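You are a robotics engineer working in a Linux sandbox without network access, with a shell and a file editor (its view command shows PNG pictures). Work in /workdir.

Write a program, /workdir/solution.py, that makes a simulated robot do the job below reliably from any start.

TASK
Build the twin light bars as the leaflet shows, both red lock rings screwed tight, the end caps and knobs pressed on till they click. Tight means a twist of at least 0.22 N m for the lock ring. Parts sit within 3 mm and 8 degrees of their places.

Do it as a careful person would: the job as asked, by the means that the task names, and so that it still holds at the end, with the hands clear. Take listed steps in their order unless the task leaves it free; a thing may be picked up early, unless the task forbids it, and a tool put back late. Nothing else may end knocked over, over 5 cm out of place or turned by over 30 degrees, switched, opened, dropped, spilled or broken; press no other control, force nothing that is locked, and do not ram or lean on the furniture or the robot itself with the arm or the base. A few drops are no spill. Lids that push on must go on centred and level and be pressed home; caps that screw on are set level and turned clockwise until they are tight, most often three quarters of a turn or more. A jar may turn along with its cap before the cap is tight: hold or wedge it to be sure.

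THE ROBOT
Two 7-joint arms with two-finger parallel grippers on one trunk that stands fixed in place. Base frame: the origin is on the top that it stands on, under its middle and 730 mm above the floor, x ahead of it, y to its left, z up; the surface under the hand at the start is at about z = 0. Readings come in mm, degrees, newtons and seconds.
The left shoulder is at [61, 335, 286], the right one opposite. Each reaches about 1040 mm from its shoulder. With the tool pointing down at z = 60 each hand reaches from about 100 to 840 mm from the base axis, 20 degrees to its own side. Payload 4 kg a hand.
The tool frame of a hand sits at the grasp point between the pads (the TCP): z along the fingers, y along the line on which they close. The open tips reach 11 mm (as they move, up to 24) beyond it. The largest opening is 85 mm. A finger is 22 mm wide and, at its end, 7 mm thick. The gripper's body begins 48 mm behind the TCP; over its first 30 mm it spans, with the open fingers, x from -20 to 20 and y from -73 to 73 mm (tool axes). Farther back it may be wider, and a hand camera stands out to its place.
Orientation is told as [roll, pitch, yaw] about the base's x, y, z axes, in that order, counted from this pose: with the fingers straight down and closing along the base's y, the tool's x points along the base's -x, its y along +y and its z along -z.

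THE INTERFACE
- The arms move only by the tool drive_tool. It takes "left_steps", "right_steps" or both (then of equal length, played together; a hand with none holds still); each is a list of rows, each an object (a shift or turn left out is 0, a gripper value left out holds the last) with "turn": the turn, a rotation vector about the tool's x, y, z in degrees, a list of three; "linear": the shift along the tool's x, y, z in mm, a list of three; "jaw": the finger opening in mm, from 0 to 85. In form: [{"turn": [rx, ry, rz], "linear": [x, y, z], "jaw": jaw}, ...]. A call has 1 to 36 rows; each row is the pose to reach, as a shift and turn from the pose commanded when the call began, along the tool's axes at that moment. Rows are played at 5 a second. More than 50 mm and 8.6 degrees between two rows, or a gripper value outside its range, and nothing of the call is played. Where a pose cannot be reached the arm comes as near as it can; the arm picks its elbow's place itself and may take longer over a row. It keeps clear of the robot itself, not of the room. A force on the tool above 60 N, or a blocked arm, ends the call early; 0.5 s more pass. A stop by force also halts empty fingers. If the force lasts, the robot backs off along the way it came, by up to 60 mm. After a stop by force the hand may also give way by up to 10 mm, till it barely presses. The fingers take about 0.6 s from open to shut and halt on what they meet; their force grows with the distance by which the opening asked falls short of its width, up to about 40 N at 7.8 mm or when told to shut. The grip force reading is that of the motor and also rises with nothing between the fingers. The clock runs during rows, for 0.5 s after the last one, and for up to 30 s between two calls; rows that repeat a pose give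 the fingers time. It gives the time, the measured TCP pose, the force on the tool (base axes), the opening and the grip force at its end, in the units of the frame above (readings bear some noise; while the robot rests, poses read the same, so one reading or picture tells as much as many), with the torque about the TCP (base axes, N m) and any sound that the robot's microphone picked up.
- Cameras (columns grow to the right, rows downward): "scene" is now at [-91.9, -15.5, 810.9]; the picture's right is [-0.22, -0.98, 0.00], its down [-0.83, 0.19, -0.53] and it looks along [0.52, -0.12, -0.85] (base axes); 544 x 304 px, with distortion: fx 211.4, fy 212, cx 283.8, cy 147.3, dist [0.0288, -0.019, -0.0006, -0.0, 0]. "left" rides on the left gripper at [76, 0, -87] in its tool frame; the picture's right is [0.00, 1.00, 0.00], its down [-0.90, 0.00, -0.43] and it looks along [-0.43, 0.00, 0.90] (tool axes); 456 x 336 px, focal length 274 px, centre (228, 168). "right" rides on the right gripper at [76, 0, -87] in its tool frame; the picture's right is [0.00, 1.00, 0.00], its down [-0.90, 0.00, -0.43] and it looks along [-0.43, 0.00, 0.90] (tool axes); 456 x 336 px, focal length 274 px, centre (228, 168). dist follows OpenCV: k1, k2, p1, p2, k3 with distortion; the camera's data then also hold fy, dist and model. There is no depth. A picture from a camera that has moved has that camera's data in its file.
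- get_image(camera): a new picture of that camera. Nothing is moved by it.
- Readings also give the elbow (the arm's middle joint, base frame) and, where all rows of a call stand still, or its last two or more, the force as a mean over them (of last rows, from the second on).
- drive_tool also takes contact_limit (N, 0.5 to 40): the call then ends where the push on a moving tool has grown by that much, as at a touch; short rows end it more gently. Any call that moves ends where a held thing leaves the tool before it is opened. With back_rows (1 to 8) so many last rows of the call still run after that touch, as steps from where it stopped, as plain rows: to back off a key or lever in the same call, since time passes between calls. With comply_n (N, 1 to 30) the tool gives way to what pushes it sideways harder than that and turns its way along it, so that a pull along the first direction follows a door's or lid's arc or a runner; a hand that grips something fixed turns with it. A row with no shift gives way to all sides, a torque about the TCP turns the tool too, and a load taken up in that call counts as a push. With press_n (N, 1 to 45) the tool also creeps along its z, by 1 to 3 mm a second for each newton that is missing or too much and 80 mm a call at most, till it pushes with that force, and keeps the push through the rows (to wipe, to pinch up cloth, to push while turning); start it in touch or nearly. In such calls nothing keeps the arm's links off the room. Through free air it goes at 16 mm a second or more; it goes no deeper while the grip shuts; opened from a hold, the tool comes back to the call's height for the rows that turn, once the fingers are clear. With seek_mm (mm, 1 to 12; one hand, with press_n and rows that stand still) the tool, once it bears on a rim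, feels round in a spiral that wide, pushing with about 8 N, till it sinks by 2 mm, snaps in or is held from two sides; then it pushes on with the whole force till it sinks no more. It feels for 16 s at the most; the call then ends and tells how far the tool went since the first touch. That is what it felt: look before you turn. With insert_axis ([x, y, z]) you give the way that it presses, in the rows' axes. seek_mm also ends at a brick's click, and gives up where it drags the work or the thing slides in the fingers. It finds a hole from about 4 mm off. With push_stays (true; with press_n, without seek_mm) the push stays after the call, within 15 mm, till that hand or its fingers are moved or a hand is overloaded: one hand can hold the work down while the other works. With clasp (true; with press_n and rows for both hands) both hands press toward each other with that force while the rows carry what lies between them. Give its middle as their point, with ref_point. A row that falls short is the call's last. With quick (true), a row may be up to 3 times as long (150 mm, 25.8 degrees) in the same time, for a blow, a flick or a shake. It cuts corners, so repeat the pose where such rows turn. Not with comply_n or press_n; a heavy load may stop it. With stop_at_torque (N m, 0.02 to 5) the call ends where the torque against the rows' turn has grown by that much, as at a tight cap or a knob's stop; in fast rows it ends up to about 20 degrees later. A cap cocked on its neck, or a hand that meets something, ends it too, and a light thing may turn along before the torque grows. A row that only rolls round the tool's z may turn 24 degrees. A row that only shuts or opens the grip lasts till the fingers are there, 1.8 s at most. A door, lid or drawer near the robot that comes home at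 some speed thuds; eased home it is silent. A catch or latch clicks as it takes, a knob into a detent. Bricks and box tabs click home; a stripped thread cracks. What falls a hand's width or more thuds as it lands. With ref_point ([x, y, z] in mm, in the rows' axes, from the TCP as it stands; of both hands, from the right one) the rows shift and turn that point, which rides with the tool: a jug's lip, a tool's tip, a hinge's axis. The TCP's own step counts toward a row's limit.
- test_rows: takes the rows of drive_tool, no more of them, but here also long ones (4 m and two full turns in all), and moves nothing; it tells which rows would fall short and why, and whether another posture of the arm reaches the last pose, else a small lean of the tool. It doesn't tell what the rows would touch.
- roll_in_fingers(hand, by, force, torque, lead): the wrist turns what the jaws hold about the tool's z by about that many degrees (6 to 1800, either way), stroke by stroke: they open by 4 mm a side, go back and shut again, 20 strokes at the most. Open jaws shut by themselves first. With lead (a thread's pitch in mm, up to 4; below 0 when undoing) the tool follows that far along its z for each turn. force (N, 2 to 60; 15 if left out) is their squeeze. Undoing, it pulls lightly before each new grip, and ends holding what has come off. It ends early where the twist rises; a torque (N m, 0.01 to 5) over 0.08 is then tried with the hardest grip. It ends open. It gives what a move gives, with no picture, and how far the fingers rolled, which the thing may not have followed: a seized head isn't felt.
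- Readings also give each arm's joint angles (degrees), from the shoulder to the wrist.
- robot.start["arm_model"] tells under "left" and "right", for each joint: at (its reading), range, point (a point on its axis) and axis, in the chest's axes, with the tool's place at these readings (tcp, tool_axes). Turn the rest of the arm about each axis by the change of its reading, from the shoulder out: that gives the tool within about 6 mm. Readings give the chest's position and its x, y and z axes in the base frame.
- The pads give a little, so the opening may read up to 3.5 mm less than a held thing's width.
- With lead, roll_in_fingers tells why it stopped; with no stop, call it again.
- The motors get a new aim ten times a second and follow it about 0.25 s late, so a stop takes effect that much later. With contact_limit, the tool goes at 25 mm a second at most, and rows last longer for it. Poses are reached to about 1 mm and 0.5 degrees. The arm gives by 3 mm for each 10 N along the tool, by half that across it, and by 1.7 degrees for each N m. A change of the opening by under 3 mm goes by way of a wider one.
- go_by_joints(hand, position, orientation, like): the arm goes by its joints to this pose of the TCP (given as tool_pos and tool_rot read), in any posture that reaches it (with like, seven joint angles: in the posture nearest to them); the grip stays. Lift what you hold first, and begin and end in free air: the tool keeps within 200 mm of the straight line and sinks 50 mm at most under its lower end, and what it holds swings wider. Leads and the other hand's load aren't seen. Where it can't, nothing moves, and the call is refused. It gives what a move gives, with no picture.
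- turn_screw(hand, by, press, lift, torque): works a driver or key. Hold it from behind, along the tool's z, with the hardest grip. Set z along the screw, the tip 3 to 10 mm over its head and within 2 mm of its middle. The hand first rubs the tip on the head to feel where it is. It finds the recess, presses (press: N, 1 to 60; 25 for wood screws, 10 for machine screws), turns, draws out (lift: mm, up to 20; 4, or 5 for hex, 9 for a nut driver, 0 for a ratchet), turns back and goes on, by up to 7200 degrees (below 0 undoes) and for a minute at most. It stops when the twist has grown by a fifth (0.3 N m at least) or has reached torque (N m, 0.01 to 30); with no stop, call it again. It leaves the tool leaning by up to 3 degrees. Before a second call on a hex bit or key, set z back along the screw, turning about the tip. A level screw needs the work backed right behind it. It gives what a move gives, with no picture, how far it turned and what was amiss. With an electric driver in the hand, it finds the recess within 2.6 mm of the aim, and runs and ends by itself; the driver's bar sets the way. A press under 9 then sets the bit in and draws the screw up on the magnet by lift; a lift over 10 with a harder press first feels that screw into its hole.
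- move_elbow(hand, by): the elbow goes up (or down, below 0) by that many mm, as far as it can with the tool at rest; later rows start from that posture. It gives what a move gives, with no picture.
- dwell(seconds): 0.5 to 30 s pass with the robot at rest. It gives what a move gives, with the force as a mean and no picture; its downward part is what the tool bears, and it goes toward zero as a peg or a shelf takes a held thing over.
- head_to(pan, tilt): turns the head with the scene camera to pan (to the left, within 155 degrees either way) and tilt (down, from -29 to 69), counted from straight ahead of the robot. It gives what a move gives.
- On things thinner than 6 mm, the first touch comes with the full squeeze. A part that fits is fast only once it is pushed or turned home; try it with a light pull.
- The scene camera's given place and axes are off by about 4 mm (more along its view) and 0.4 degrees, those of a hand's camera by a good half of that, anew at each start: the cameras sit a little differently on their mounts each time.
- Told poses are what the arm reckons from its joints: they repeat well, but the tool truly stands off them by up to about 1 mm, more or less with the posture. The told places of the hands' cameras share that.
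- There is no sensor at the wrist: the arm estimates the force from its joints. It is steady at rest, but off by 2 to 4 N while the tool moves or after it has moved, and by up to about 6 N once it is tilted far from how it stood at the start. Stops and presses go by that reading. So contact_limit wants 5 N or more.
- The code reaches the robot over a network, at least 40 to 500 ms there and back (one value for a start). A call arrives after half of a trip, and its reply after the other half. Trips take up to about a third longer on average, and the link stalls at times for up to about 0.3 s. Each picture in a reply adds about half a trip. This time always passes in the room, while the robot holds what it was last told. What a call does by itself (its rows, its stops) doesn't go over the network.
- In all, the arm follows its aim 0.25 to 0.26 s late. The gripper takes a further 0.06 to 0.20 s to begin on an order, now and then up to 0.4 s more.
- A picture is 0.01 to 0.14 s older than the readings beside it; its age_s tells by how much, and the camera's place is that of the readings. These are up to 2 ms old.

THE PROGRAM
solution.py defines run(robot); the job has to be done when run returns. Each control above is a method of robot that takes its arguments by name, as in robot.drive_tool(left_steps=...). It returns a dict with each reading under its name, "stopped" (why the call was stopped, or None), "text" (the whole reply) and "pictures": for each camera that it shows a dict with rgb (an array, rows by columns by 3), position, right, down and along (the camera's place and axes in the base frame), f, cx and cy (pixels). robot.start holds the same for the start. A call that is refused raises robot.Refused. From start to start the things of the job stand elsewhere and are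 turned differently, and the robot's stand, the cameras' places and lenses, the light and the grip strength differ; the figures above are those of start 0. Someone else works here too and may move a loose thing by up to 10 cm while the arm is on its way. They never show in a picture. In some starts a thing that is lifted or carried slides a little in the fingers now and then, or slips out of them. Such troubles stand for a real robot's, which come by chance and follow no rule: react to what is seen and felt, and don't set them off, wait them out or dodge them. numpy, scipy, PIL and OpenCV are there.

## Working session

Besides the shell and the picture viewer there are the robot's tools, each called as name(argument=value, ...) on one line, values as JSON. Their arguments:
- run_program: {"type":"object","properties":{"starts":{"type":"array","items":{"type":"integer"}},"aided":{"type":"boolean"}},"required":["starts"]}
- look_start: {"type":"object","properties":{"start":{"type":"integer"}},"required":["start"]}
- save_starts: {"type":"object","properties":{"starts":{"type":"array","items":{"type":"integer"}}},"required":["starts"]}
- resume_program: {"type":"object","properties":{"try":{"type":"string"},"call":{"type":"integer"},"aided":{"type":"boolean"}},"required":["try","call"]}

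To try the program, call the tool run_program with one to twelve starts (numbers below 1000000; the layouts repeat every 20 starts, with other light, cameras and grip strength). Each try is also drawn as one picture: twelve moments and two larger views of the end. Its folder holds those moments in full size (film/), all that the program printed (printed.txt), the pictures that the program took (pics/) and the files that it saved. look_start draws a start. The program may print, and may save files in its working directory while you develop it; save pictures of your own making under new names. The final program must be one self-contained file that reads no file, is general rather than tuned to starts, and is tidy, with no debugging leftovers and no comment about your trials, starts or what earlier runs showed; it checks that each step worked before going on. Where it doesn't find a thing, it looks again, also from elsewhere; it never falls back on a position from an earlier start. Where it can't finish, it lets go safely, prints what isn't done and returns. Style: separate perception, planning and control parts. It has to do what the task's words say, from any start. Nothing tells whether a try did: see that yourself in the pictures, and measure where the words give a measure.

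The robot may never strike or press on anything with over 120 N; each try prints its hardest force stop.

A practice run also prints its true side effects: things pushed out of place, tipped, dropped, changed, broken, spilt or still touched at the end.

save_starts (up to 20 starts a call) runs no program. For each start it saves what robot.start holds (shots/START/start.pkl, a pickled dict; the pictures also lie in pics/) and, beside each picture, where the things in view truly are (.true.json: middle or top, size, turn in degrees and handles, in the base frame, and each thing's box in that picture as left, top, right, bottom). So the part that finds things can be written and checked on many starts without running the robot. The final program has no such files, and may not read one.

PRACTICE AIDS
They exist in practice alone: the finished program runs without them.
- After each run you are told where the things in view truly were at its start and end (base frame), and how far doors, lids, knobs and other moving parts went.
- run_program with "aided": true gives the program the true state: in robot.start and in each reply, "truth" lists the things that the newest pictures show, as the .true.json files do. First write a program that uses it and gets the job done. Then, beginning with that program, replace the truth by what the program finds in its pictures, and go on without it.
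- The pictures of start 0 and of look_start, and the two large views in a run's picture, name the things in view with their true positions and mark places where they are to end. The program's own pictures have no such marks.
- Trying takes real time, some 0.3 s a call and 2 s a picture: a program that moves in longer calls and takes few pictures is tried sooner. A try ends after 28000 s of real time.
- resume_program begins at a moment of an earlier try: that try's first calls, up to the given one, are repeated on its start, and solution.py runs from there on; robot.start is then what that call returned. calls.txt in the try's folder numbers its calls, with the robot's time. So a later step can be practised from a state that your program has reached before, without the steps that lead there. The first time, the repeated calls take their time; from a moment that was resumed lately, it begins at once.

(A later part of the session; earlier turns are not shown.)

```bash
cd /workdir/dev; cat src/g_plan.py src/h_arm.py
```

```text
def strain(side, tool):
    """A cost for how near a tool pose takes the arm to its limits; infinite beyond them."""
    span = length(wrist_of(tool) - shoulder_of(side))
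    bend, roll = wrist_angles(side, tool)
    used = np.array([(span - 660) / 60, (300 - span) / 45, (bend - 98) / 16, (abs(roll) - 120) / 48, (90 - elbow_lead(side, tool)) / 130])
    return 2 * (used.clip(0) ** 2).sum() + span / 1000 + abs(roll) / 500 if used.max() < 1 else np.inf


class Terrain:
    """The heights of all obstacles, grown by a series of margins."""
    MARGINS = (-5, -2.5, 0, 2.5, 5, 7.5, 10, 15)
    COSTS = (200, 60, 25, 10, 4, 2, 1, 0.5)

    def __init__(self, clutter, parts):
        heights = np.full_like(clutter, Bench.BARE)
        for hull in sorted(hulls_of(parts), key=lambda hull: hull[:, 2].max()):
            cv2.fillConvexPoly(heights, cv2.convexHull(np.int32(cells_of(hull)[:, ::-1])), hull[:, 2].max())
        heights = np.maximum(heights, clutter)
        self.layers = np.dstack([(cv2.dilate if margin > 0 else cv2.erode)(heights, disc(abs(margin))) + margin
                                 for margin in self.MARGINS])

    def overlaps(self, points):
        return self.layers[tuple(cells_of(points).T)] - points[:, 2:]

    def crowding(self, points):
        """A cost for how near these points come to an obstacle or to the robot's own columns."""
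        room = length(points[::5, None, :2] - COLUMNS).min() - COLUMN_RADIUS
        return ((self.overlaps(points) > 0).any(0) | np.less(room, self.MARGINS)) @ self.COSTS

    def lead_over(self, route, points):
        """Arches a route so that points which ride with the tool pass over everything."""
        bodies = [carry(pose, points) for pose in route]
        needed = [pose[2, 3] + max(self.overlaps(body)[:, -1].max(), 15 - body[:, 2].min()) for pose, body in zip(route, bodies)]
        needed = ndimage.maximum_filter1d(needed, 5)
        arch = np.minimum(np.maximum.accumulate(needed), np.maximum.accumulate(needed[::-1])[::-1])
        corners = [route[0]] + [raised(pose, max(height - pose[2, 3], 0)) for pose, height in zip(route, arch)] + [route[-1]]
        return [pose for a, b in zip(corners, corners[1:]) for pose in line_between(a, b, 34 if apart(a, b) > 0 else 20)]


LOOK_HEIGHT, HOVER_GAP, HOVER_BACK = 50, 20, 25
PICK_SLACK, DROP_SLACK = 16, 8


def grip_on(kind, yaw, tilt):
    """The tool's pose in the frame of a part that it holds, with the pads as deep as in the upright grip."""
    pinch = tip_reach(kind.width) - 4
    lowest = 4 * np.cos(np.radians(tilt)) + 11 * abs(np.sin(np.radians(tilt)))
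    return tool_pose(0, 0, kind.grip_height - pinch - 4 + lowest, yaw, tilt) @ pose_of((0, 0, -pinch))


def alike(kind, pose):
    """The poses that are the same to a part as this one."""
    return [pose @ upright(yaw=yaw) for yaw in np.arange(0, 360, kind.symmetry or 10)]


@dataclass
class Move:
    """A way to take a part to a goal: the arm, and the tool's pose at both ends."""
    cost: float
    side: str = None
    part: Part = None
    grasp: np.ndarray = None
    release: np.ndarray = None
    held: np.ndarray = None  # the part's pose in the tool's frame
    to_seat: bool = True


class Planner:
    """Chooses parts, arms and grips that are in reach and keep the hand clear."""

    def __init__(self, bench):
        self.bench = bench

    def terrain(self, without=None):
        return Terrain(self.bench.clutter, self.bench.built() + [part for part in self.bench.loose if part is not without])

    def terrain_at(self, seat):
        """The obstacles around a seat, without what it stands on."""
        bench = self.bench
        beside = [other.placed(bench.plinth.pose) for other in bench.fitted if other not in bench.below(seat)]
        return Terrain(bench.clutter, beside + bench.loose)

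    def easiest(self, tools, terrain, opening, rise):
        """For each arm, the cost and the index of the easiest of these poses to come down to."""
        hand = hand_points(opening)
        crowding = [terrain.crowding(carry(tool, hand)) + lean_of(tool @ DOWN) / 8 for tool in tools]
        return {side: min((crowd + max(strain(side, tool), strain(side, raised(tool, rise))), index)
                          for index, (tool, crowd) in enumerate(zip(tools, crowding)))
                for side in SIDES}

    def cheapest(self, parts, goal, goal_terrain):
        """The cheapest move of any of these parts to the goal."""
        kind, best = parts[0].kind, Move(np.inf)
        terrains = [self.terrain(without=part) for part in parts]
        yaws = {ADAPTER: range(0, 90, 15), BATTERY: (0, 180)}.get(kind, (0,))
        rise = kind.entry + HOVER_GAP
        for tilt, yaw in product((0, 10, -10, 20, -20, 30, -30, 40, -40), yaws):
            if abs(tilt) / 4 + 1 > best.cost:
                break
            grip = grip_on(kind, yaw, tilt)
            releases = [pose @ grip for pose in alike(kind, goal)]
            placing = self.easiest(releases, goal_terrain, kind.width + DROP_SLACK, rise)
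            for part, terrain in zip(parts, terrains):
                grasps = [pose @ grip for pose in alike(kind, part.pose)]
                picking = self.easiest(grasps, terrain, kind.width + PICK_SLACK, max(goal[2, 3] + rise, 130))
                for side in SIDES:
                    cost = picking[side][0] + placing[side][0] + apart(part.pose, goal) / 200
                    if cost < best.cost:
                        best = Move(cost, side, part, grasps[picking[side][1]], releases[placing[side][1]], inverse(grip))
        return best

    def move_to(self, seat):
        """The next move that brings a part to this seat."""
        parts = [part for part in self.bench.loose if part.kind is seat.kind]
        return self.cheapest(parts, self.bench.plinth.pose @ seat.pose, self.terrain_at(seat))

    def label_lookout(self, battery):
        """An arm and a tool pose that see one long side of the battery, with a frame in which that side faces -y."""
        frames = [battery.pose @ upright(yaw=yaw) for yaw in (0, 180)]
        options = [(frame @ tool_pose(0, -25, 95, yaw, tilt), frame) for frame, yaw, tilt in product(frames, (90, 60, 120), (0, -20))]
        choices = self.easiest([tool for tool, _ in options], self.terrain(), 85, LOOK_HEIGHT)
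        side = min(choices, key=choices.get)
        return side, *options[choices[side][1]]

    def upright_grasp(self, side, seat):
        """The easiest grasp from straight above on a part that is on its seat."""
        tools = [pose @ grip_on(seat.kind, 0, 0) for pose in alike(seat.kind, self.bench.plinth.pose @ seat.pose)]
        return tools[self.easiest(tools, self.terrain_at(seat), seat.kind.width + DROP_SLACK, LOOK_HEIGHT)[side][1]]


# =============================================================================
# Control
# =============================================================================


class Setback(Exception):
    """A step did not go as planned."""


class Arm:
    """One arm with its gripper and its camera."""

    def __init__(self, robot, side):
        self.robot, self.side = robot, side
        self.mount = CAMERA_MOUNT
        self.sounds = []
        self.read(robot.start)
        self.aim = self.pose

    def read(self, reply):
        def reading(name):
            return np.array(reply[f"{self.side}_{name}"], float)

        turn = Rotation.from_euler("xyz", reading("tool_rot"), degrees=True).as_rotvec(degrees=True)
        self.pose = pose_of(reading("tool_pos"), turn) @ DOWN
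        self.opening, self.force = float(reading("width")), reading("ft_force")
        self.joints, elbow = reading("joint angles"), reading("elbow")
        middle, up, out = elbow_circle(self.side, self.pose)
        self.swivel = np.degrees(np.arctan2((elbow - middle) @ out, (elbow - middle) @ up))
        self.sounds += [line[6:].strip() for line in reply["text"].splitlines() if line.startswith("heard:")]
        if "heard:" in reply["text"] or reply["stopped"]: note("reply", str(reply["stopped"])[:75], self.sounds, self.force)  #DEV
        self.reply = reply  #DEV
        return reply["stopped"]

    def rows(self, poses, **more):
        steps = [inverse(self.aim) @ pose for pose in poses]
        return {f"{self.side}_steps": [{"linear": step[:3, 3].tolist(), "turn": turn_of(step).tolist(), **more}
                                       for step in steps]}

    def drive(self, poses, jaw=None, **options):
        """Plays the poses as rows, and gives the reason if that was stopped."""
        for first in range(0, len(poses), 36):
            part = poses[first:first + 36]
            rows = self.rows(part) if jaw is None else self.rows(part, jaw=float(jaw))
            reply = self.robot.drive_tool(**rows, **options)
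            stopped = self.read(reply)
            miss = inverse(part[-1]) @ self.pose
            short = length(miss[:3, 3]) > 8 or length(turn_of(miss)) > 3
            self.aim = self.pose if stopped or short else part[-1]
            if short and not stopped: note("short", part[-1][:3, 3], lean_and_yaw(part[-1]), miss[:3, 3], turn_of(miss), self.swivel, self.reply[self.side + "_joint angles"], [x for x in reply["text"].splitlines() if not x.startswith(("left_", "right_", "chest", "head", "clock"))])  #DEV
            if not stopped and length(miss[:3, 3]) > 2: note("miss", miss[:3, 3])  #DEV
            if stopped or short:
                return stopped or "the arm fell short"
        return None

    def move(self, poses, jaw=None, **options):
        """Plays the poses and comes to rest; any stop is a setback."""
        easing = line_between(([self.aim] + poses)[-2], poses[-1], 7)
        stopped = self.drive(poses[:-1] + easing + poses[-1:], jaw, **options)
        if stopped:
            raise Setback(stopped)

    def slide(self, goal, stride=15, **options):
        """Goes straight to a pose, after making sure that the arm can."""
        if "fall short" in self.robot.test_rows(**self.rows([goal]))["text"]:
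            raise Setback("a pose is out of reach")
        self.move(line_between(self.aim, goal, stride), **options)

    def travel(self, goal, terrain, jaw=None, load=None):
        """Goes over all obstacles to the goal, with the part that it holds."""
        bodies = [hand_points(round(opening)) for opening in (self.opening, jaw or self.opening)]
        points = np.vstack(bodies + ([carry(load.pose, load.kind.shape.points)] if load else []))
        self.move(terrain.lead_over([self.aim] + route_between(self.side, self.aim, goal, self.joints[6]), points), jaw)

    def awkward(self):
        """Whether the shoulder or the elbow has drifted toward its limits."""
        return self.joints[1] < 6 or np.abs(self.joints[[0, 2]]).max() > 135 or not -45 < self.swivel < 65

    def unwind(self):
        """Takes up the usual posture, with the parked hand staying where it is."""
        try:
            self.read(self.robot.go_by_joints(hand=self.side, position=self.aim[:3, 3].tolist(),
                                              orientation=[0, 0, float(yaw_of(self.aim @ DOWN))], like=PARKED_JOINTS))
        except self.robot.Refused as refusal:
            print(f"The {self.side} arm keeps its posture: {refusal}")
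        note("unwind", self.joints, self.swivel, self.pose[:3, 3] - self.aim[:3, 3])  #DEV

    def push(self, goal, stride, force):
        """Goes toward a pose till something pushes back, and tells whether it did."""
        return self.drive(line_between(self.aim, goal, stride), contact_limit=force) is not None

    def set_jaw(self, opening):
        self.drive([self.aim], opening)

    def look(self, tag=""):
        """Takes a picture; it also tells the tool's pose more finely than the readings do."""
        reply = self.robot.get_image(camera=self.side)
        view = View(reply["pictures"][self.side], self.mount, self.opening)
        self.aim = view.tool
        record(self, reply, view, tag)  #DEV
        return view
```

```bash
cd /workdir/dev; cat src/i_build.py src/z_dev.py
```

```text
class Builder:
    """Does the job step by step, with one arm at a time."""

    def __init__(self, robot):
        self.robot = robot
        self.arms = {side: Arm(robot, side) for side in SIDES}
        self.bench = Bench()
        self.planner = Planner(self.bench)

    def go(self, arm, goal, **options):
        arm.travel(goal, self.planner.terrain(), **options)

    def park(self, arm):
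        if apart(arm.aim, own_side(arm.side, *PARKED)) > 10:
            self.go(arm, own_side(arm.side, *PARKED))
        if np.abs(arm.joints - PARKED_JOINTS).max() > 30 or arm.awkward():
            arm.unwind()

    def use(self, side):
        """Gives this arm, in a good posture and with the other one out of its way."""
        for other in SIDES.keys() - {side}:
            self.park(self.arms[other])
        if self.arms[side].awkward():
            self.park(self.arms[side])
        return self.arms[side]

    # ---- Looking around

    def look_around(self, arm, steps=((0, 0),)):
        """Pictures of the arm's half of the table: for each lookout, one at each step from it."""
        def picture(x, y, *rest):
            self.go(arm, own_side(arm.side, x, y, *rest), jaw=85)
            return arm.look("survey")

        return [[picture(x + dx, y + dy, *rest) for dx, dy in steps] for x, y, *rest in LOOKOUTS]

    def calibrate(self, arm):
        """Finds the camera's true place on the hand by looking at the plinth from several sides."""
        x, y = self.bench.plinth.pose[:2, 3]
        views = []
        for yaw, z in ((0, 190), (90, 160), (180, 140), (250, 170)):
            self.go(arm, tool_pose(x - 20, y, z, SIDES[arm.side] * yaw))
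            views.append(arm.look("calib"))
        mount = self.bench.calibrate(views)
        if mount is None:
            raise Setback("the plinth is not seen clearly")
        arm.mount = mount

    def get_bearings(self):
        """Finds the plinth, the cameras' places, the parts and the obstacles."""
        self.use("right")
        sets = {side: self.look_around(self.use(side), STEREO_STEPS) for side in SIDES}
        stereo_sets = sets["left"] + sets["right"]
        self.bench.find_plinth([views[1] for views in stereo_sets])
        if self.bench.plinth is None:
            raise Setback("the plinth is not found")
        for side in reversed(SIDES):
            self.calibrate(self.use(side))
            for view in sum(sets[side], []):
                view.pose = view.tool @ self.arms[side].mount
        self.bench.take_stock([views[0] for views in stereo_sets])
        self.bench.map_clutter(stereo_sets)

    def take_stock(self, round_number):
        """Finds the loose parts anew, from other places each round."""
        step = 30 * np.cos(2.4 * round_number), 30 * np.sin(2.4 * round_number)
        self.bench.take_stock([views[0] for side in SIDES for views in self.look_around(self.use(side), [step])])

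    # ---- Picking up

    def read_label(self, battery):
        """Turns the battery's frame so that its print faces -y, toward the knobs as the leaflet has it."""
        side, lookout, pose = self.planner.label_lookout(battery)
        arm = self.use(side)
        self.go(arm, lookout, jaw=85)
        view = arm.look("label")
        battery.pose = pose
        if self.bench.locate(view, battery) < SURE:
            raise Setback("the battery pack is not where it was")
        if label_darkness(view, battery.pose) < 0.05:
            battery.pose = battery.pose @ upright(yaw=180)

    def approach(self, seat):
        """Brings an open hand over a part for this seat, and gives the move as a close look bears it out."""
        if seat.kind is BATTERY:
            self.read_label(next(part for part in self.bench.loose if part.kind is BATTERY))
        for _ in range(4):
            move = self.planner.move_to(seat)
            if move.part is None:
                raise Setback(f"no {seat.kind.name} is in reach")
            note("plan", move.side, round(move.cost, 1), move.part.pose[:3, 3], lean_and_yaw(move.grasp), lean_and_yaw(move.release))  #DEV
            arm, planned = self.use(move.side), move.part.pose
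            self.go(arm, raised(move.grasp, LOOK_HEIGHT), jaw=seat.kind.width + PICK_SLACK)
            if self.bench.locate(arm.look("above"), move.part) < SURE:
                raise Setback(f"the {seat.kind.name} is not where it was")
            change = move.part.pose @ inverse(planned)
            if apart(move.part.pose, planned) < 5 and length(turn_of(change)) < 5:
                move.grasp = change @ move.grasp
                return arm, move
        raise Setback(f"the {seat.kind.name} is not seen clearly")

    def pick(self, arm, move):
        """Takes up the part, and gives it with its pose in the tool's frame."""
        kind = move.part.kind
        arm.slide(move.grasp, 8)
        view = arm.look("at")
        if self.bench.locate(view, move.part) < ABSENT:
            raise Setback(f"the {kind.name} is not where it was")
        offset = (inverse(view.tool) @ move.part.pose - move.held)[:3, 3]
        arm.set_jaw(0)
        note("grip", offset, arm.opening, arm.swivel, arm.joints)  #DEV
        if abs(arm.opening - kind.width) > 2:
            raise Setback(f"the {kind.name} is not properly in the fingers")
        self.bench.loose.remove(move.part)
        return Part(kind, shifted(move.held, offset * (1, 0, 1)))

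    def watch_load(self, arm, load, tag):
        """Takes a picture, brings the load's pose up to date by it, and leaves the load out of it."""
        view = arm.look(tag)
        load.pose, support = held_pose(view, load.kind, load.pose)
        view.fits.append((load.kind.name, view.tool @ load.pose))  #DEV
        if arm.opening < load.kind.width - 4 or support < 0.3:
            raise Setback(f"the {load.kind.name} slipped out of the fingers")
        view.cover(load.placed(view.tool).hulls())
        return view

    # ---- Fitting

    def line_up(self, arm, load, seat, release):
        """Brings the load just over its seat, and gives the tool's pose with the load seated."""
        def seated(place):
            tools = [pose @ inverse(load.pose) for pose in alike(seat.kind, place)]
            return min(tools, key=lambda tool: length(turn_of(inverse(release) @ tool)))

        goal = seated(self.bench.plinth.pose @ seat.pose)
        hover = shifted(raised(goal, seat.kind.entry + HOVER_GAP), goal[:3, 0] * (-HOVER_BACK, -HOVER_BACK, 0))
        self.go(arm, hover, load=load)
        place = self.bench.sight(self.watch_load(arm, load, "hover"), seat)
        if place is None:
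            raise Setback(f"the seat of the {seat.kind.name} is not seen")
        arm.slide(raised(seated(place), seat.kind.entry + HOVER_GAP - 4))
        arm.slide(raised(seated(place), seat.kind.entry + 5), 4)
        self.watch_load(arm, load, "over")
        note("over", (arm.aim - seated(place))[:2, 3])  #DEV
        return seated(place)

    def push_home(self, arm, kind, goal):
        """Lowers the load onto its seat, and tells whether it arrived."""
        arm.sounds.clear()
        landing = raised(goal, THREAD_LENGTH if kind is RING else 0)
        for force in (8, 14) if kind.clicks else (8,):
            touched = arm.push(raised(landing, -8), 2.8 if kind is TUBE else 1.5, force)
            gap = arm.pose[2, 3] - landing[2, 3]
            note("push", touched, round(gap, 1), arm.force, arm.sounds)  #DEV
            if touched and abs(gap) < 2.5 and (not kind.clicks or "snap" in arm.sounds):
                return True
        return False

    def insert(self, arm, load, seat, release):
        for _ in range(4):
            goal = self.line_up(arm, load, seat, release)
            if self.push_home(arm, seat.kind, goal):
                arm.set_jaw(seat.kind.width + DROP_SLACK)
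                arm.slide(raised(arm.aim, LOOK_HEIGHT))
                return
        raise Setback(f"the {seat.kind.name} does not go onto its seat")

    def tighten(self, arm, seat):
        """Screws the lock ring down till it takes well over the twist asked for."""
        goal = self.planner.upright_grasp(arm.side, seat)
        self.go(arm, raised(goal, 25), jaw=RING.width + DROP_SLACK)
        arm.look("ring")
        arm.slide(raised(goal, THREAD_LENGTH - 1), 6)
        for _ in range(4):
            reply = self.robot.roll_in_fingers(hand=arm.side, by=1500, force=25, torque=1.6 * TIGHT_TWIST, lead=THREAD_LEAD)
            stopped = arm.read(reply)
            note("roll", reply["fingers rolled"], stopped, arm.pose[:3, 3] - goal[:3, 3])  #DEV
            if stopped:
                break
        arm.look("tight")
        arm.slide(raised(arm.aim, LOOK_HEIGHT))

    def fit(self, seat):
        note("STEP", seat.kind.name, self.arms["left"].reply["clock"], self.arms["right"].reply["clock"])  #DEV
        if not any(part.kind is seat.kind for part in self.bench.loose):
            raise Setback(f"no {seat.kind.name} is found")
        arm, move = self.approach(seat)
        self.insert(arm, self.pick(arm, move), seat, move.release)
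        if seat.kind is RING:
            self.tighten(arm, seat)
        self.bench.fitted.append(seat)
        view = arm.look("left")
        self.bench.offset_on(view, seat)

    def build(self):
        self.get_bearings()
        for seat in SEATS:
            for attempt in range(3):
                try:
                    self.fit(seat)
                    break
                except Setback as setback:
                    print("SETBACK", setback); note("SETBACK", setback)
                    if "where it was" not in str(setback) and "slipped" not in str(setback):
                        return
                    self.take_stock(attempt)
            else:
                return
        for arm in self.arms.values():
            self.park(arm)


def run(robot):
    try:
        Builder(robot).build()
    finally:
        dump()


import pickle, time
LOG=[]
import io
NOTES=io.StringIO()
np.set_printoptions(precision=1,suppress=True,linewidth=200)
def record(arm,reply,view,tag):
    p=dict(reply['pictures'][arm.side]); p['rgb']=None
    view.number=len(LOG); view.fits=[]
    LOG.append(dict(tag=tag,side=arm.side,pic=p,mount=arm.mount,width=arm.opening,truth=reply.get('truth'),fits=view.fits))
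def dump(): open('notes.txt','w').write(NOTES.getvalue()); pickle.dump(LOG,open('log.pkl','wb'))
def note(*a): print('   ',len(LOG)-1,*[('%.1f'%x if isinstance(x,float) and abs(x)>1 and x!=round(x,2) else ' '.join(map(str,x)) if isinstance(x,tuple) else x) for x in a],file=NOTES,flush=True)
```

```bash
cd /workdir; ls runs | tail -30; cut -c1-230 runs/016_start3/notes.txt | tail -120
```

```text
004_start8
005_start8
006_start8
007_start8
008_start8
009_start14
010_start0
010_start1
010_start11
010_start12
010_start16
010_start18
010_start2
010_start4
010_start6
010_start7
011_start1
011_start11
011_start13
011_start5
012_start3
012_start9
013_start3
013_start9
014_start3
014_start9
015_start3
015_start9
016_start3
016_start9
    91 locate light stick [ 484. -157.    0.] [-0.4 -0.3  0. ] 58.4 0.65
    92 locate light stick [ 484.1 -156.7    0. ] [0.1 0.3 0. ] 58.9 0.67
    92 grip [-0.5  0.3  0.5] 15.3 3.4 [ 19.7  35.   -3.4 101.    2.6  44.2  33.8]
    93 held [-0.1  0.   0.1] [-0.  -0.1  0. ] 0.7 [-0.4  0.   1. ] [0.  0.1 0. ] 0.71
    93 plinth [-0.8  0.9] -90.9 0.65
    93 tower [-0.1 -0.2] 0.51
    94 held [-0.   0.   0.1] [-0. -0.  0.] 0.66 [-0.3  0.   0.8] [0.  0.2 0. ] 0.67
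    94 over [0.2 0.4]
    94 reply stopped in row 16 (right hand): the force on the tool changed by as much as [] [-0.3 -1.4 -0.9]
    94 push True 0.1 [-0.3 -1.4 -0.9] []
    95 seated [-0.1 -0.5 -0.1] 0.57
    95 STEP diffuser tube 490.8 675.6
    95 plan left 1.6 [428.8  63.1   0. ] [ 0. -0.  0.] 140.78849451016245 [ 0. -0.  0.] 129.10204500312187
    95 unwind [-83.7  21.1 -84.   88.4  21.2  89.2  60.1] 31.5 [ 0.2 -0.4 -0.2]
    96 locate diffuser tube [429.3  63.2   0. ] [0.5 0.1 0. ] 2.9 0.67
    97 locate diffuser tube [429.3  62.9   0. ] [-0.  -0.3  0. ] 12.8 0.73
    97 grip [0.3 0.3 0.2] 27.9 30.4 [  8.8  45.  -42.7 101.6  39.1  49.4 -32.6]
    98 held [-0.3  0.   0.2] [-0.  0. -0.] 0.76 [-0.7  0.   1. ] [-0.   0.3 -0. ] 0.8
    98 plinth [-0.1 -0.8] -91.49 0.6
    98 tower [-0.  -0.3] 0.52
    99 held [-0.1  0.   0.2] [-0.  0. -0.] 0.74 [-0.4  0.   0.9] [-0.   0.3 -0. ] 0.76
    99 over [-0.5  0.4]
    99 reply stopped in row 2 (left hand): the force on the tool changed by as much as w [] [0.2 0.4 0.1]
    99 push True -0.6 [0.2 0.4 0.1] []
    100 seated [-0.8 -0.6  0.4] 0.7
    100 STEP diffuser tube 720.0 686.1
    100 plan left 1.7 [ 257.3 -168.     0. ] [ 0. -0.  0.] 109.02139989405813 [ 0. -0.  0.] 118.51098224478922
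    101 locate diffuser tube [ 257.1 -167.6    0. ] [-0.2  0.4  0. ] 8.7 0.7
    102 locate diffuser tube [ 257.5 -167.5    0. ] [0.3 0.1 0. ] 2.2 0.7
    102 grip [-0.3  1.   0.2] 27.5 38.0 [ 43.3  54.2 -47.1  84.4  43.1  60.4 -28.9]
    103 held [0.  0.  0.2] [-0. -0.  0.] 0.84 [-0.3  0.   0.7] [0.  0.1 0. ] 0.85
    103 plinth [0.6 0.2] -91.31 0.67
    103 tower [-0.1  0.2] 0.57
    104 held [0.1 0.  0.1] [0.  0.1 0. ] 0.81 [0.  0.  0.3] [0.  0.3 0. ] 0.82
    104 over [ 0.2 -0.5]
    104 miss [-0.5  0.3 -2. ]
    104 reply stopped in row 2 (left hand): the force on the tool changed by as much as w [] [ 0.6 -0.3  1.4]
    104 push True -0.5 [ 0.6 -0.3  1.4] []
    105 seated [-0.2 -0.   0.8] 0.82
    105 STEP light stick 753.6 686.1
    105 plan left 2.5 [143.   -8.9   0. ] [ 0. -0.  0.] -150.96262518124826 [ 0. -0.  0.] 88.69213523809535
    106 locate light stick [144.2  -9.5   0. ] [ 1.2 -0.5  0. ] 41.9 0.51
    106 plan left 2.3 [144.2  -9.5   0. ] [ 0. -0.  0.] 131.91628863493142 [ 0. -0.  0.] 88.69213523809535
    107 locate light stick [143.7  -9.5   0. ] [-0.5 -0.   0. ] 43.8 0.56
    108 locate light stick [144.   -9.2   0. ] [0.4 0.3 0. ] 42.3 0.6
    108 grip [ 0.8 -0.2  0.3] 15.3 25.2 [ 43.2  33.4 -45.5 120.4  36.4  41.2 -66.6]
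    109 held [-0.4  0.   0.1] [-0.  -0.1  0. ] 0.76 [-0.6  0.   0.8] [-0.   0.1 -0. ] 0.77
    109 plinth [-0.8 -0.6] -90.96 0.73
    109 tower [-0.1 -0.1] 0.75
    110 held [0. 0. 0.] [-0.  0.  0.] 0.72 [-0.2  0.   1.1] [0.  0.5 0. ] 0.73
    110 over [0.7 0.6]
    110 reply stopped in row 16 (left hand): the force on the tool changed by as much as  [] [ 1.4 -0.9 -1.2]
    110 push True -0.3 [ 1.4 -0.9 -1.2] []
    111 seated [-0.   0.3 -0.2] 0.69
    111 STEP light stick 786.2 686.1
    111 plan right 2.7 [ 404.1 -420.4    0. ] [ 0. -0.  0.] 158.5302827020381 [ 0. -0.  0.] 179.0406222128375
    111 miss [ 0.7 -1.6 -1.6]
    112 locate light stick [ 403.  -420.3    0. ] [-1.1  0.2  0. ] 61.0 0.63
    112 plan right 2.7 [ 403.  -420.3    0. ] [ 0. -0.  0.] 150.9559220998846 [ 0. -0.  0.] 179.0406222128375
    113 locate light stick [ 402.9 -420.1    0. ] [-0.2  0.1  0. ] 60.0 0.64
    114 locate light stick [ 403.  -420.3    0. ] [ 0.2 -0.2  0. ] 60.0 0.68
    114 grip [ 0.5  0.1 -0.6] 15.0 19.6 [-41.7  30.9 -36.6 119.9  29.3  38.4 -44.6]
    115 held [-0.3  0.   0.1] [-0. -0.  0.] 0.73 [-0.6  0.   0.9] [0.  0.2 0. ] 0.74
    115 plinth [0.2 1.2] -90.85 0.66
    115 tower [-0.3  0.1] 0.76
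    116 held [0.1 0.  0. ] [-0.  0.  0.] 0.72 [-0.1  0.   1. ] [0.  0.4 0. ] 0.74
    116 over [0.5 0. ]
    116 reply stopped in row 15 (right hand): the force on the tool changed by as much as [] [-0.4 -1.2 -0.4]
    116 push True 0.2 [-0.4 -1.2 -0.4] []
    117 seated [-0.1 -0.  -0.6] 0.72
    117 STEP diffuser tube 792.1 821.7
    117 plan right 1.9 [485.7 -18.7   0. ] [ 0. -0.  0.] -147.53245114095964 [ 0. -0.  0.] -130.84816125065498
    118 locate diffuser tube [486.6 -18.6   0. ] [0.9 0.1 0. ] -2.6 0.53
    118 plan right 1.9 [486.6 -18.6   0. ] [ 0. -0.  0.] -142.5814675642755 [ 0. -0.  0.] -130.84816125065498
    119 locate diffuser tube [486.5 -18.6   0. ] [-0.1  0.1  0. ] -11.5 0.55
    119 plan right 1.9 [486.5 -18.6   0. ] [ 0. -0.  0.] -141.4828585372837 [ 0. -0.  0.] -130.84816125065498
    120 locate diffuser tube [486.6 -18.7   0. ] [ 0.1 -0.1  0. ] -13.3 0.54
    121 locate diffuser tube [486.6 -18.6   0. ] [0.  0.1 0. ] -3.6 0.67
    121 grip [-0.1  0.8  0.4] 27.9 40.3 [  9.4  54.6 -49.8  86.   45.2  60.7 -33.3]
    122 held [-0.1  0.   0.2] [ 0. -0. -0.] 0.62 [-0.7  0.   1.2] [-0.   0.1 -0. ] 0.66
    122 plinth [ 0.6 -0.4] -90.89 0.6
    122 tower [-0.5 -0.1] 0.52
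    123 held [-0.   0.   0.2] [ 0.  0. -0.] 0.63 [-0.4  0.   0.9] [-0.   0.2 -0. ] 0.65
    123 over [-0.4  0.2]
    123 miss [ 0.6 -0.3 -2. ]
    123 reply stopped in row 2 (right hand): the force on the tool changed by as much as  [] [ 0.3 -0.8  1. ]
    123 push True -0.3 [ 0.3 -0.8  1. ] []
    124 seated [-0.2 -0.2  0.9] 0.71
    124 STEP diffuser tube 792.1 861.5
    124 plan left 4.6 [ 204.2 -250.9    0. ] [-9.7 -2.3  0. ] 103.13416438832022 [-8.7 -4.9  0. ] 119.11140386863136
    124 miss [-2.4  0.7  2.1]
    124 miss [-2.5  0.3  1.8]
    125 locate diffuser tube [ 204.2 -249.9    0. ] [0.  0.9 0. ] -7.5 0.7
    126 locate diffuser tube [ 204.  -249.9    0. ] [-0.2  0.1  0. ] -7.6 0.66
    126 grip [ 0.1 -0.1  0.2] 27.9 37.8 [ 51.5  54.6 -46.2  83.5  48.8  51.6 -32.7]
    127 held [-0.1  0.   0.2] [-0. -0.  0.] 0.78 [-0.5  0.   0.9] [-0.   0.1  0. ] 0.8
    127 plinth [0.5 0.4] -91.17 0.59
    127 tower [-0.3  1. ] 0.5
    128 held [-0.   0.   0.1] [-0.  0.  0.] 0.81 [-0.1  0.   0.5] [-0.   0.2  0. ] 0.81
    128 over [-0.3 -0.1]
    128 miss [ 1.2  0.3 -7.2]
    128 push False -0.7 [ 0.5  0.7 13.4] []
    129 held [-0.2  0.   0.1] [ 0. -0. -0.] 0.8 [-0.5  0.   0.5] [ 0. -0. -0.] 0.81
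    129 plinth [-0.2 -0.2] -91.21 0.6
    129 tower [-0.3  1. ] 0.56
    130 held [-0.   0.   0.1] [-0.  0.  0.] 0.8 [-0.1  0.   0.2] [-0.   0.1  0. ] 0.8
    130 over [-0.2 -0.4]
    130 reply stopped in row 2 (left hand): the force on the tool changed by as much as w [] [ 0.6 -0.3  0.3]
    130 push True -1.0 [ 0.6 -0.3  0.3] []
    131 seated [0.1 0.3 0.7] 0.76
    131 STEP end cap 926.2 867.7
    131 plan left 1.8 [210.7 -52.2   0. ] [ 0. -0.  0.] 111.34936277836113 [ 0. -0.  0.] 128.7905747496382
    132 locate end cap [211.2 -52.6   0. ] [ 0.5 -0.4  0. ] 12.0 0.84
    132 plan left 1.8 [211.2 -52.6   0. ] [ 0. -0.  0.] 112.02205803900215 [ 0. -0.  0.] 128.7905747496382
    133 locate end cap [211.4 -52.4   0. ] [0.2 0.2 0. ] 5.7 0.85
    133 plan left 1.8 [211.4 -52.4   0. ] [ 0. -0.  0.] 105.72555192730485 [ 0. -0.  0.] 128.7905747496382
    134 locate end cap [211.  -52.3   0. ] [-0.3  0.1  0. ] 21.3 0.81
    134 plan left 1.8 [211.  -52.3   0. ] [ 0. -0.  0.] 111.32780924342663 [ 0. -0.  0.] 128.7905747496382
    135 locate end cap [211.4 -52.6   0. ] [ 0.4 -0.3  0. ] 32.2 0.81
    135 SETBACK the end cap is not seen clearly
```

```bash
cd /workdir; cut -c1-230 runs/016_start9/notes.txt | tail -30; ls runs/016_start9; tail -8 runs/016_start9/calls.txt | cut -c1-300
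```

```text
    75 roll 920.0 None [ 0.1 -0.1 -0.8]
    75 reply the twist at the wrist rose to the torque asked for [] [-0.9  0.   1.7]
    75 roll 143.0 the twist at the wrist rose to the torque asked for [ 0.3 -0.6 -1.4]
    77 seated [ 0.5 -0.5  1.3] 0.83
    77 STEP lock ring 315.4 441.4
    77 plan left 3.1 [ 179.  -294.9    0. ] [ 0. -0.  0.] 149.13097859679337 [ 0. -0.  0.] 119.97641185576758
    77 unwind [-83.   21.  -83.2  88.1  21.   89.4  60. ] 31.2 [ 0.5  0.3 -0.1]
    77 miss [ 3.7 -0.8  2.7]
    77 miss [ 3.9 -1.4  2.5]
    78 locate lock ring [ 178.9 -294.8    0. ] [-0.1  0.1  0. ] -0.1 0.74
    79 locate lock ring [ 178.6 -294.8    0. ] [-0.3  0.1  0. ] 2.7 0.69
    79 grip [-0.2  0.1  0.2] 37.5 34.1 [ 64.9  65.6 -35.9  59.   36.   65.3 -68.2]
    80 held [0. 0. 0.] [-0.  -0.1  0. ] 0.9 [-0.1  0.   0.1] [-0.  -0.4  0. ] 0.9
    80 plinth [-0.5  0.8] -90.0 0.69
    80 tower [ 0.2 -0.3] 0.62
    81 held [ 0.   0.  -0.1] [ 0.  -0.1 -0. ] 0.88 [-0.2  0.  -0.1] [ 0.  -0.7 -0. ] 0.89
    81 over [ 0.5 -0.1]
    81 reply stopped in row 21 (left hand): the force on the tool changed by as much as  [] [-1.   1.1  2.9]
    81 push True 0.3 [-1.   1.1  2.9] []
    82 roll 930.0 None [ 0.6 -1.7 -1.1]
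    82 reply the twist at the wrist rose to the torque asked for [] [1.4 1.  0.8]
    82 roll 143.0 the twist at the wrist rose to the torque asked for [ 0.6 -1.2 -1.5]
    84 seated [-0.3 -0.4  1.2] 0.74
    84 STEP light stick 581.3 454.3
    84 plan left 1.6 [371.5  60.9   0. ] [ 0. -0.  0.] 173.95675701310398 [ 0. -0.  0.] 179.9956477931684
    85 locate light stick [370.9  61.4   0. ] [-0.5  0.5  0. ] -2.3 0.57
    86 locate light stick [370.9  61.1   0. ] [-0.1 -0.3  0. ] -2.9 0.65
    86 grip [ 0.5 -0.9  0.3] 15.1 2.4 [ 39.   30.5  -2.3 110.6   1.7  38.8 -40.2]
    86 reply stopped in row 8 (left hand): the held thing left the tool; the commanded p [] [-1.4  0.1  0. ]
    86 SETBACK stopped in row 8 (left hand): the held thing left the tool; the commanded pose is now the measured one
calls.txt
film
film.png
log.pkl
notes.txt
pics
printed.txt
solution.py
253 581.4 s get_image
254 587.6 s drive_tool
255 587.8 s get_image
256 588.1 s test_rows
257 590.5 s drive_tool
258 590.6 s get_image
259 591.8 s drive_tool
260 594.0 s drive_tool
```

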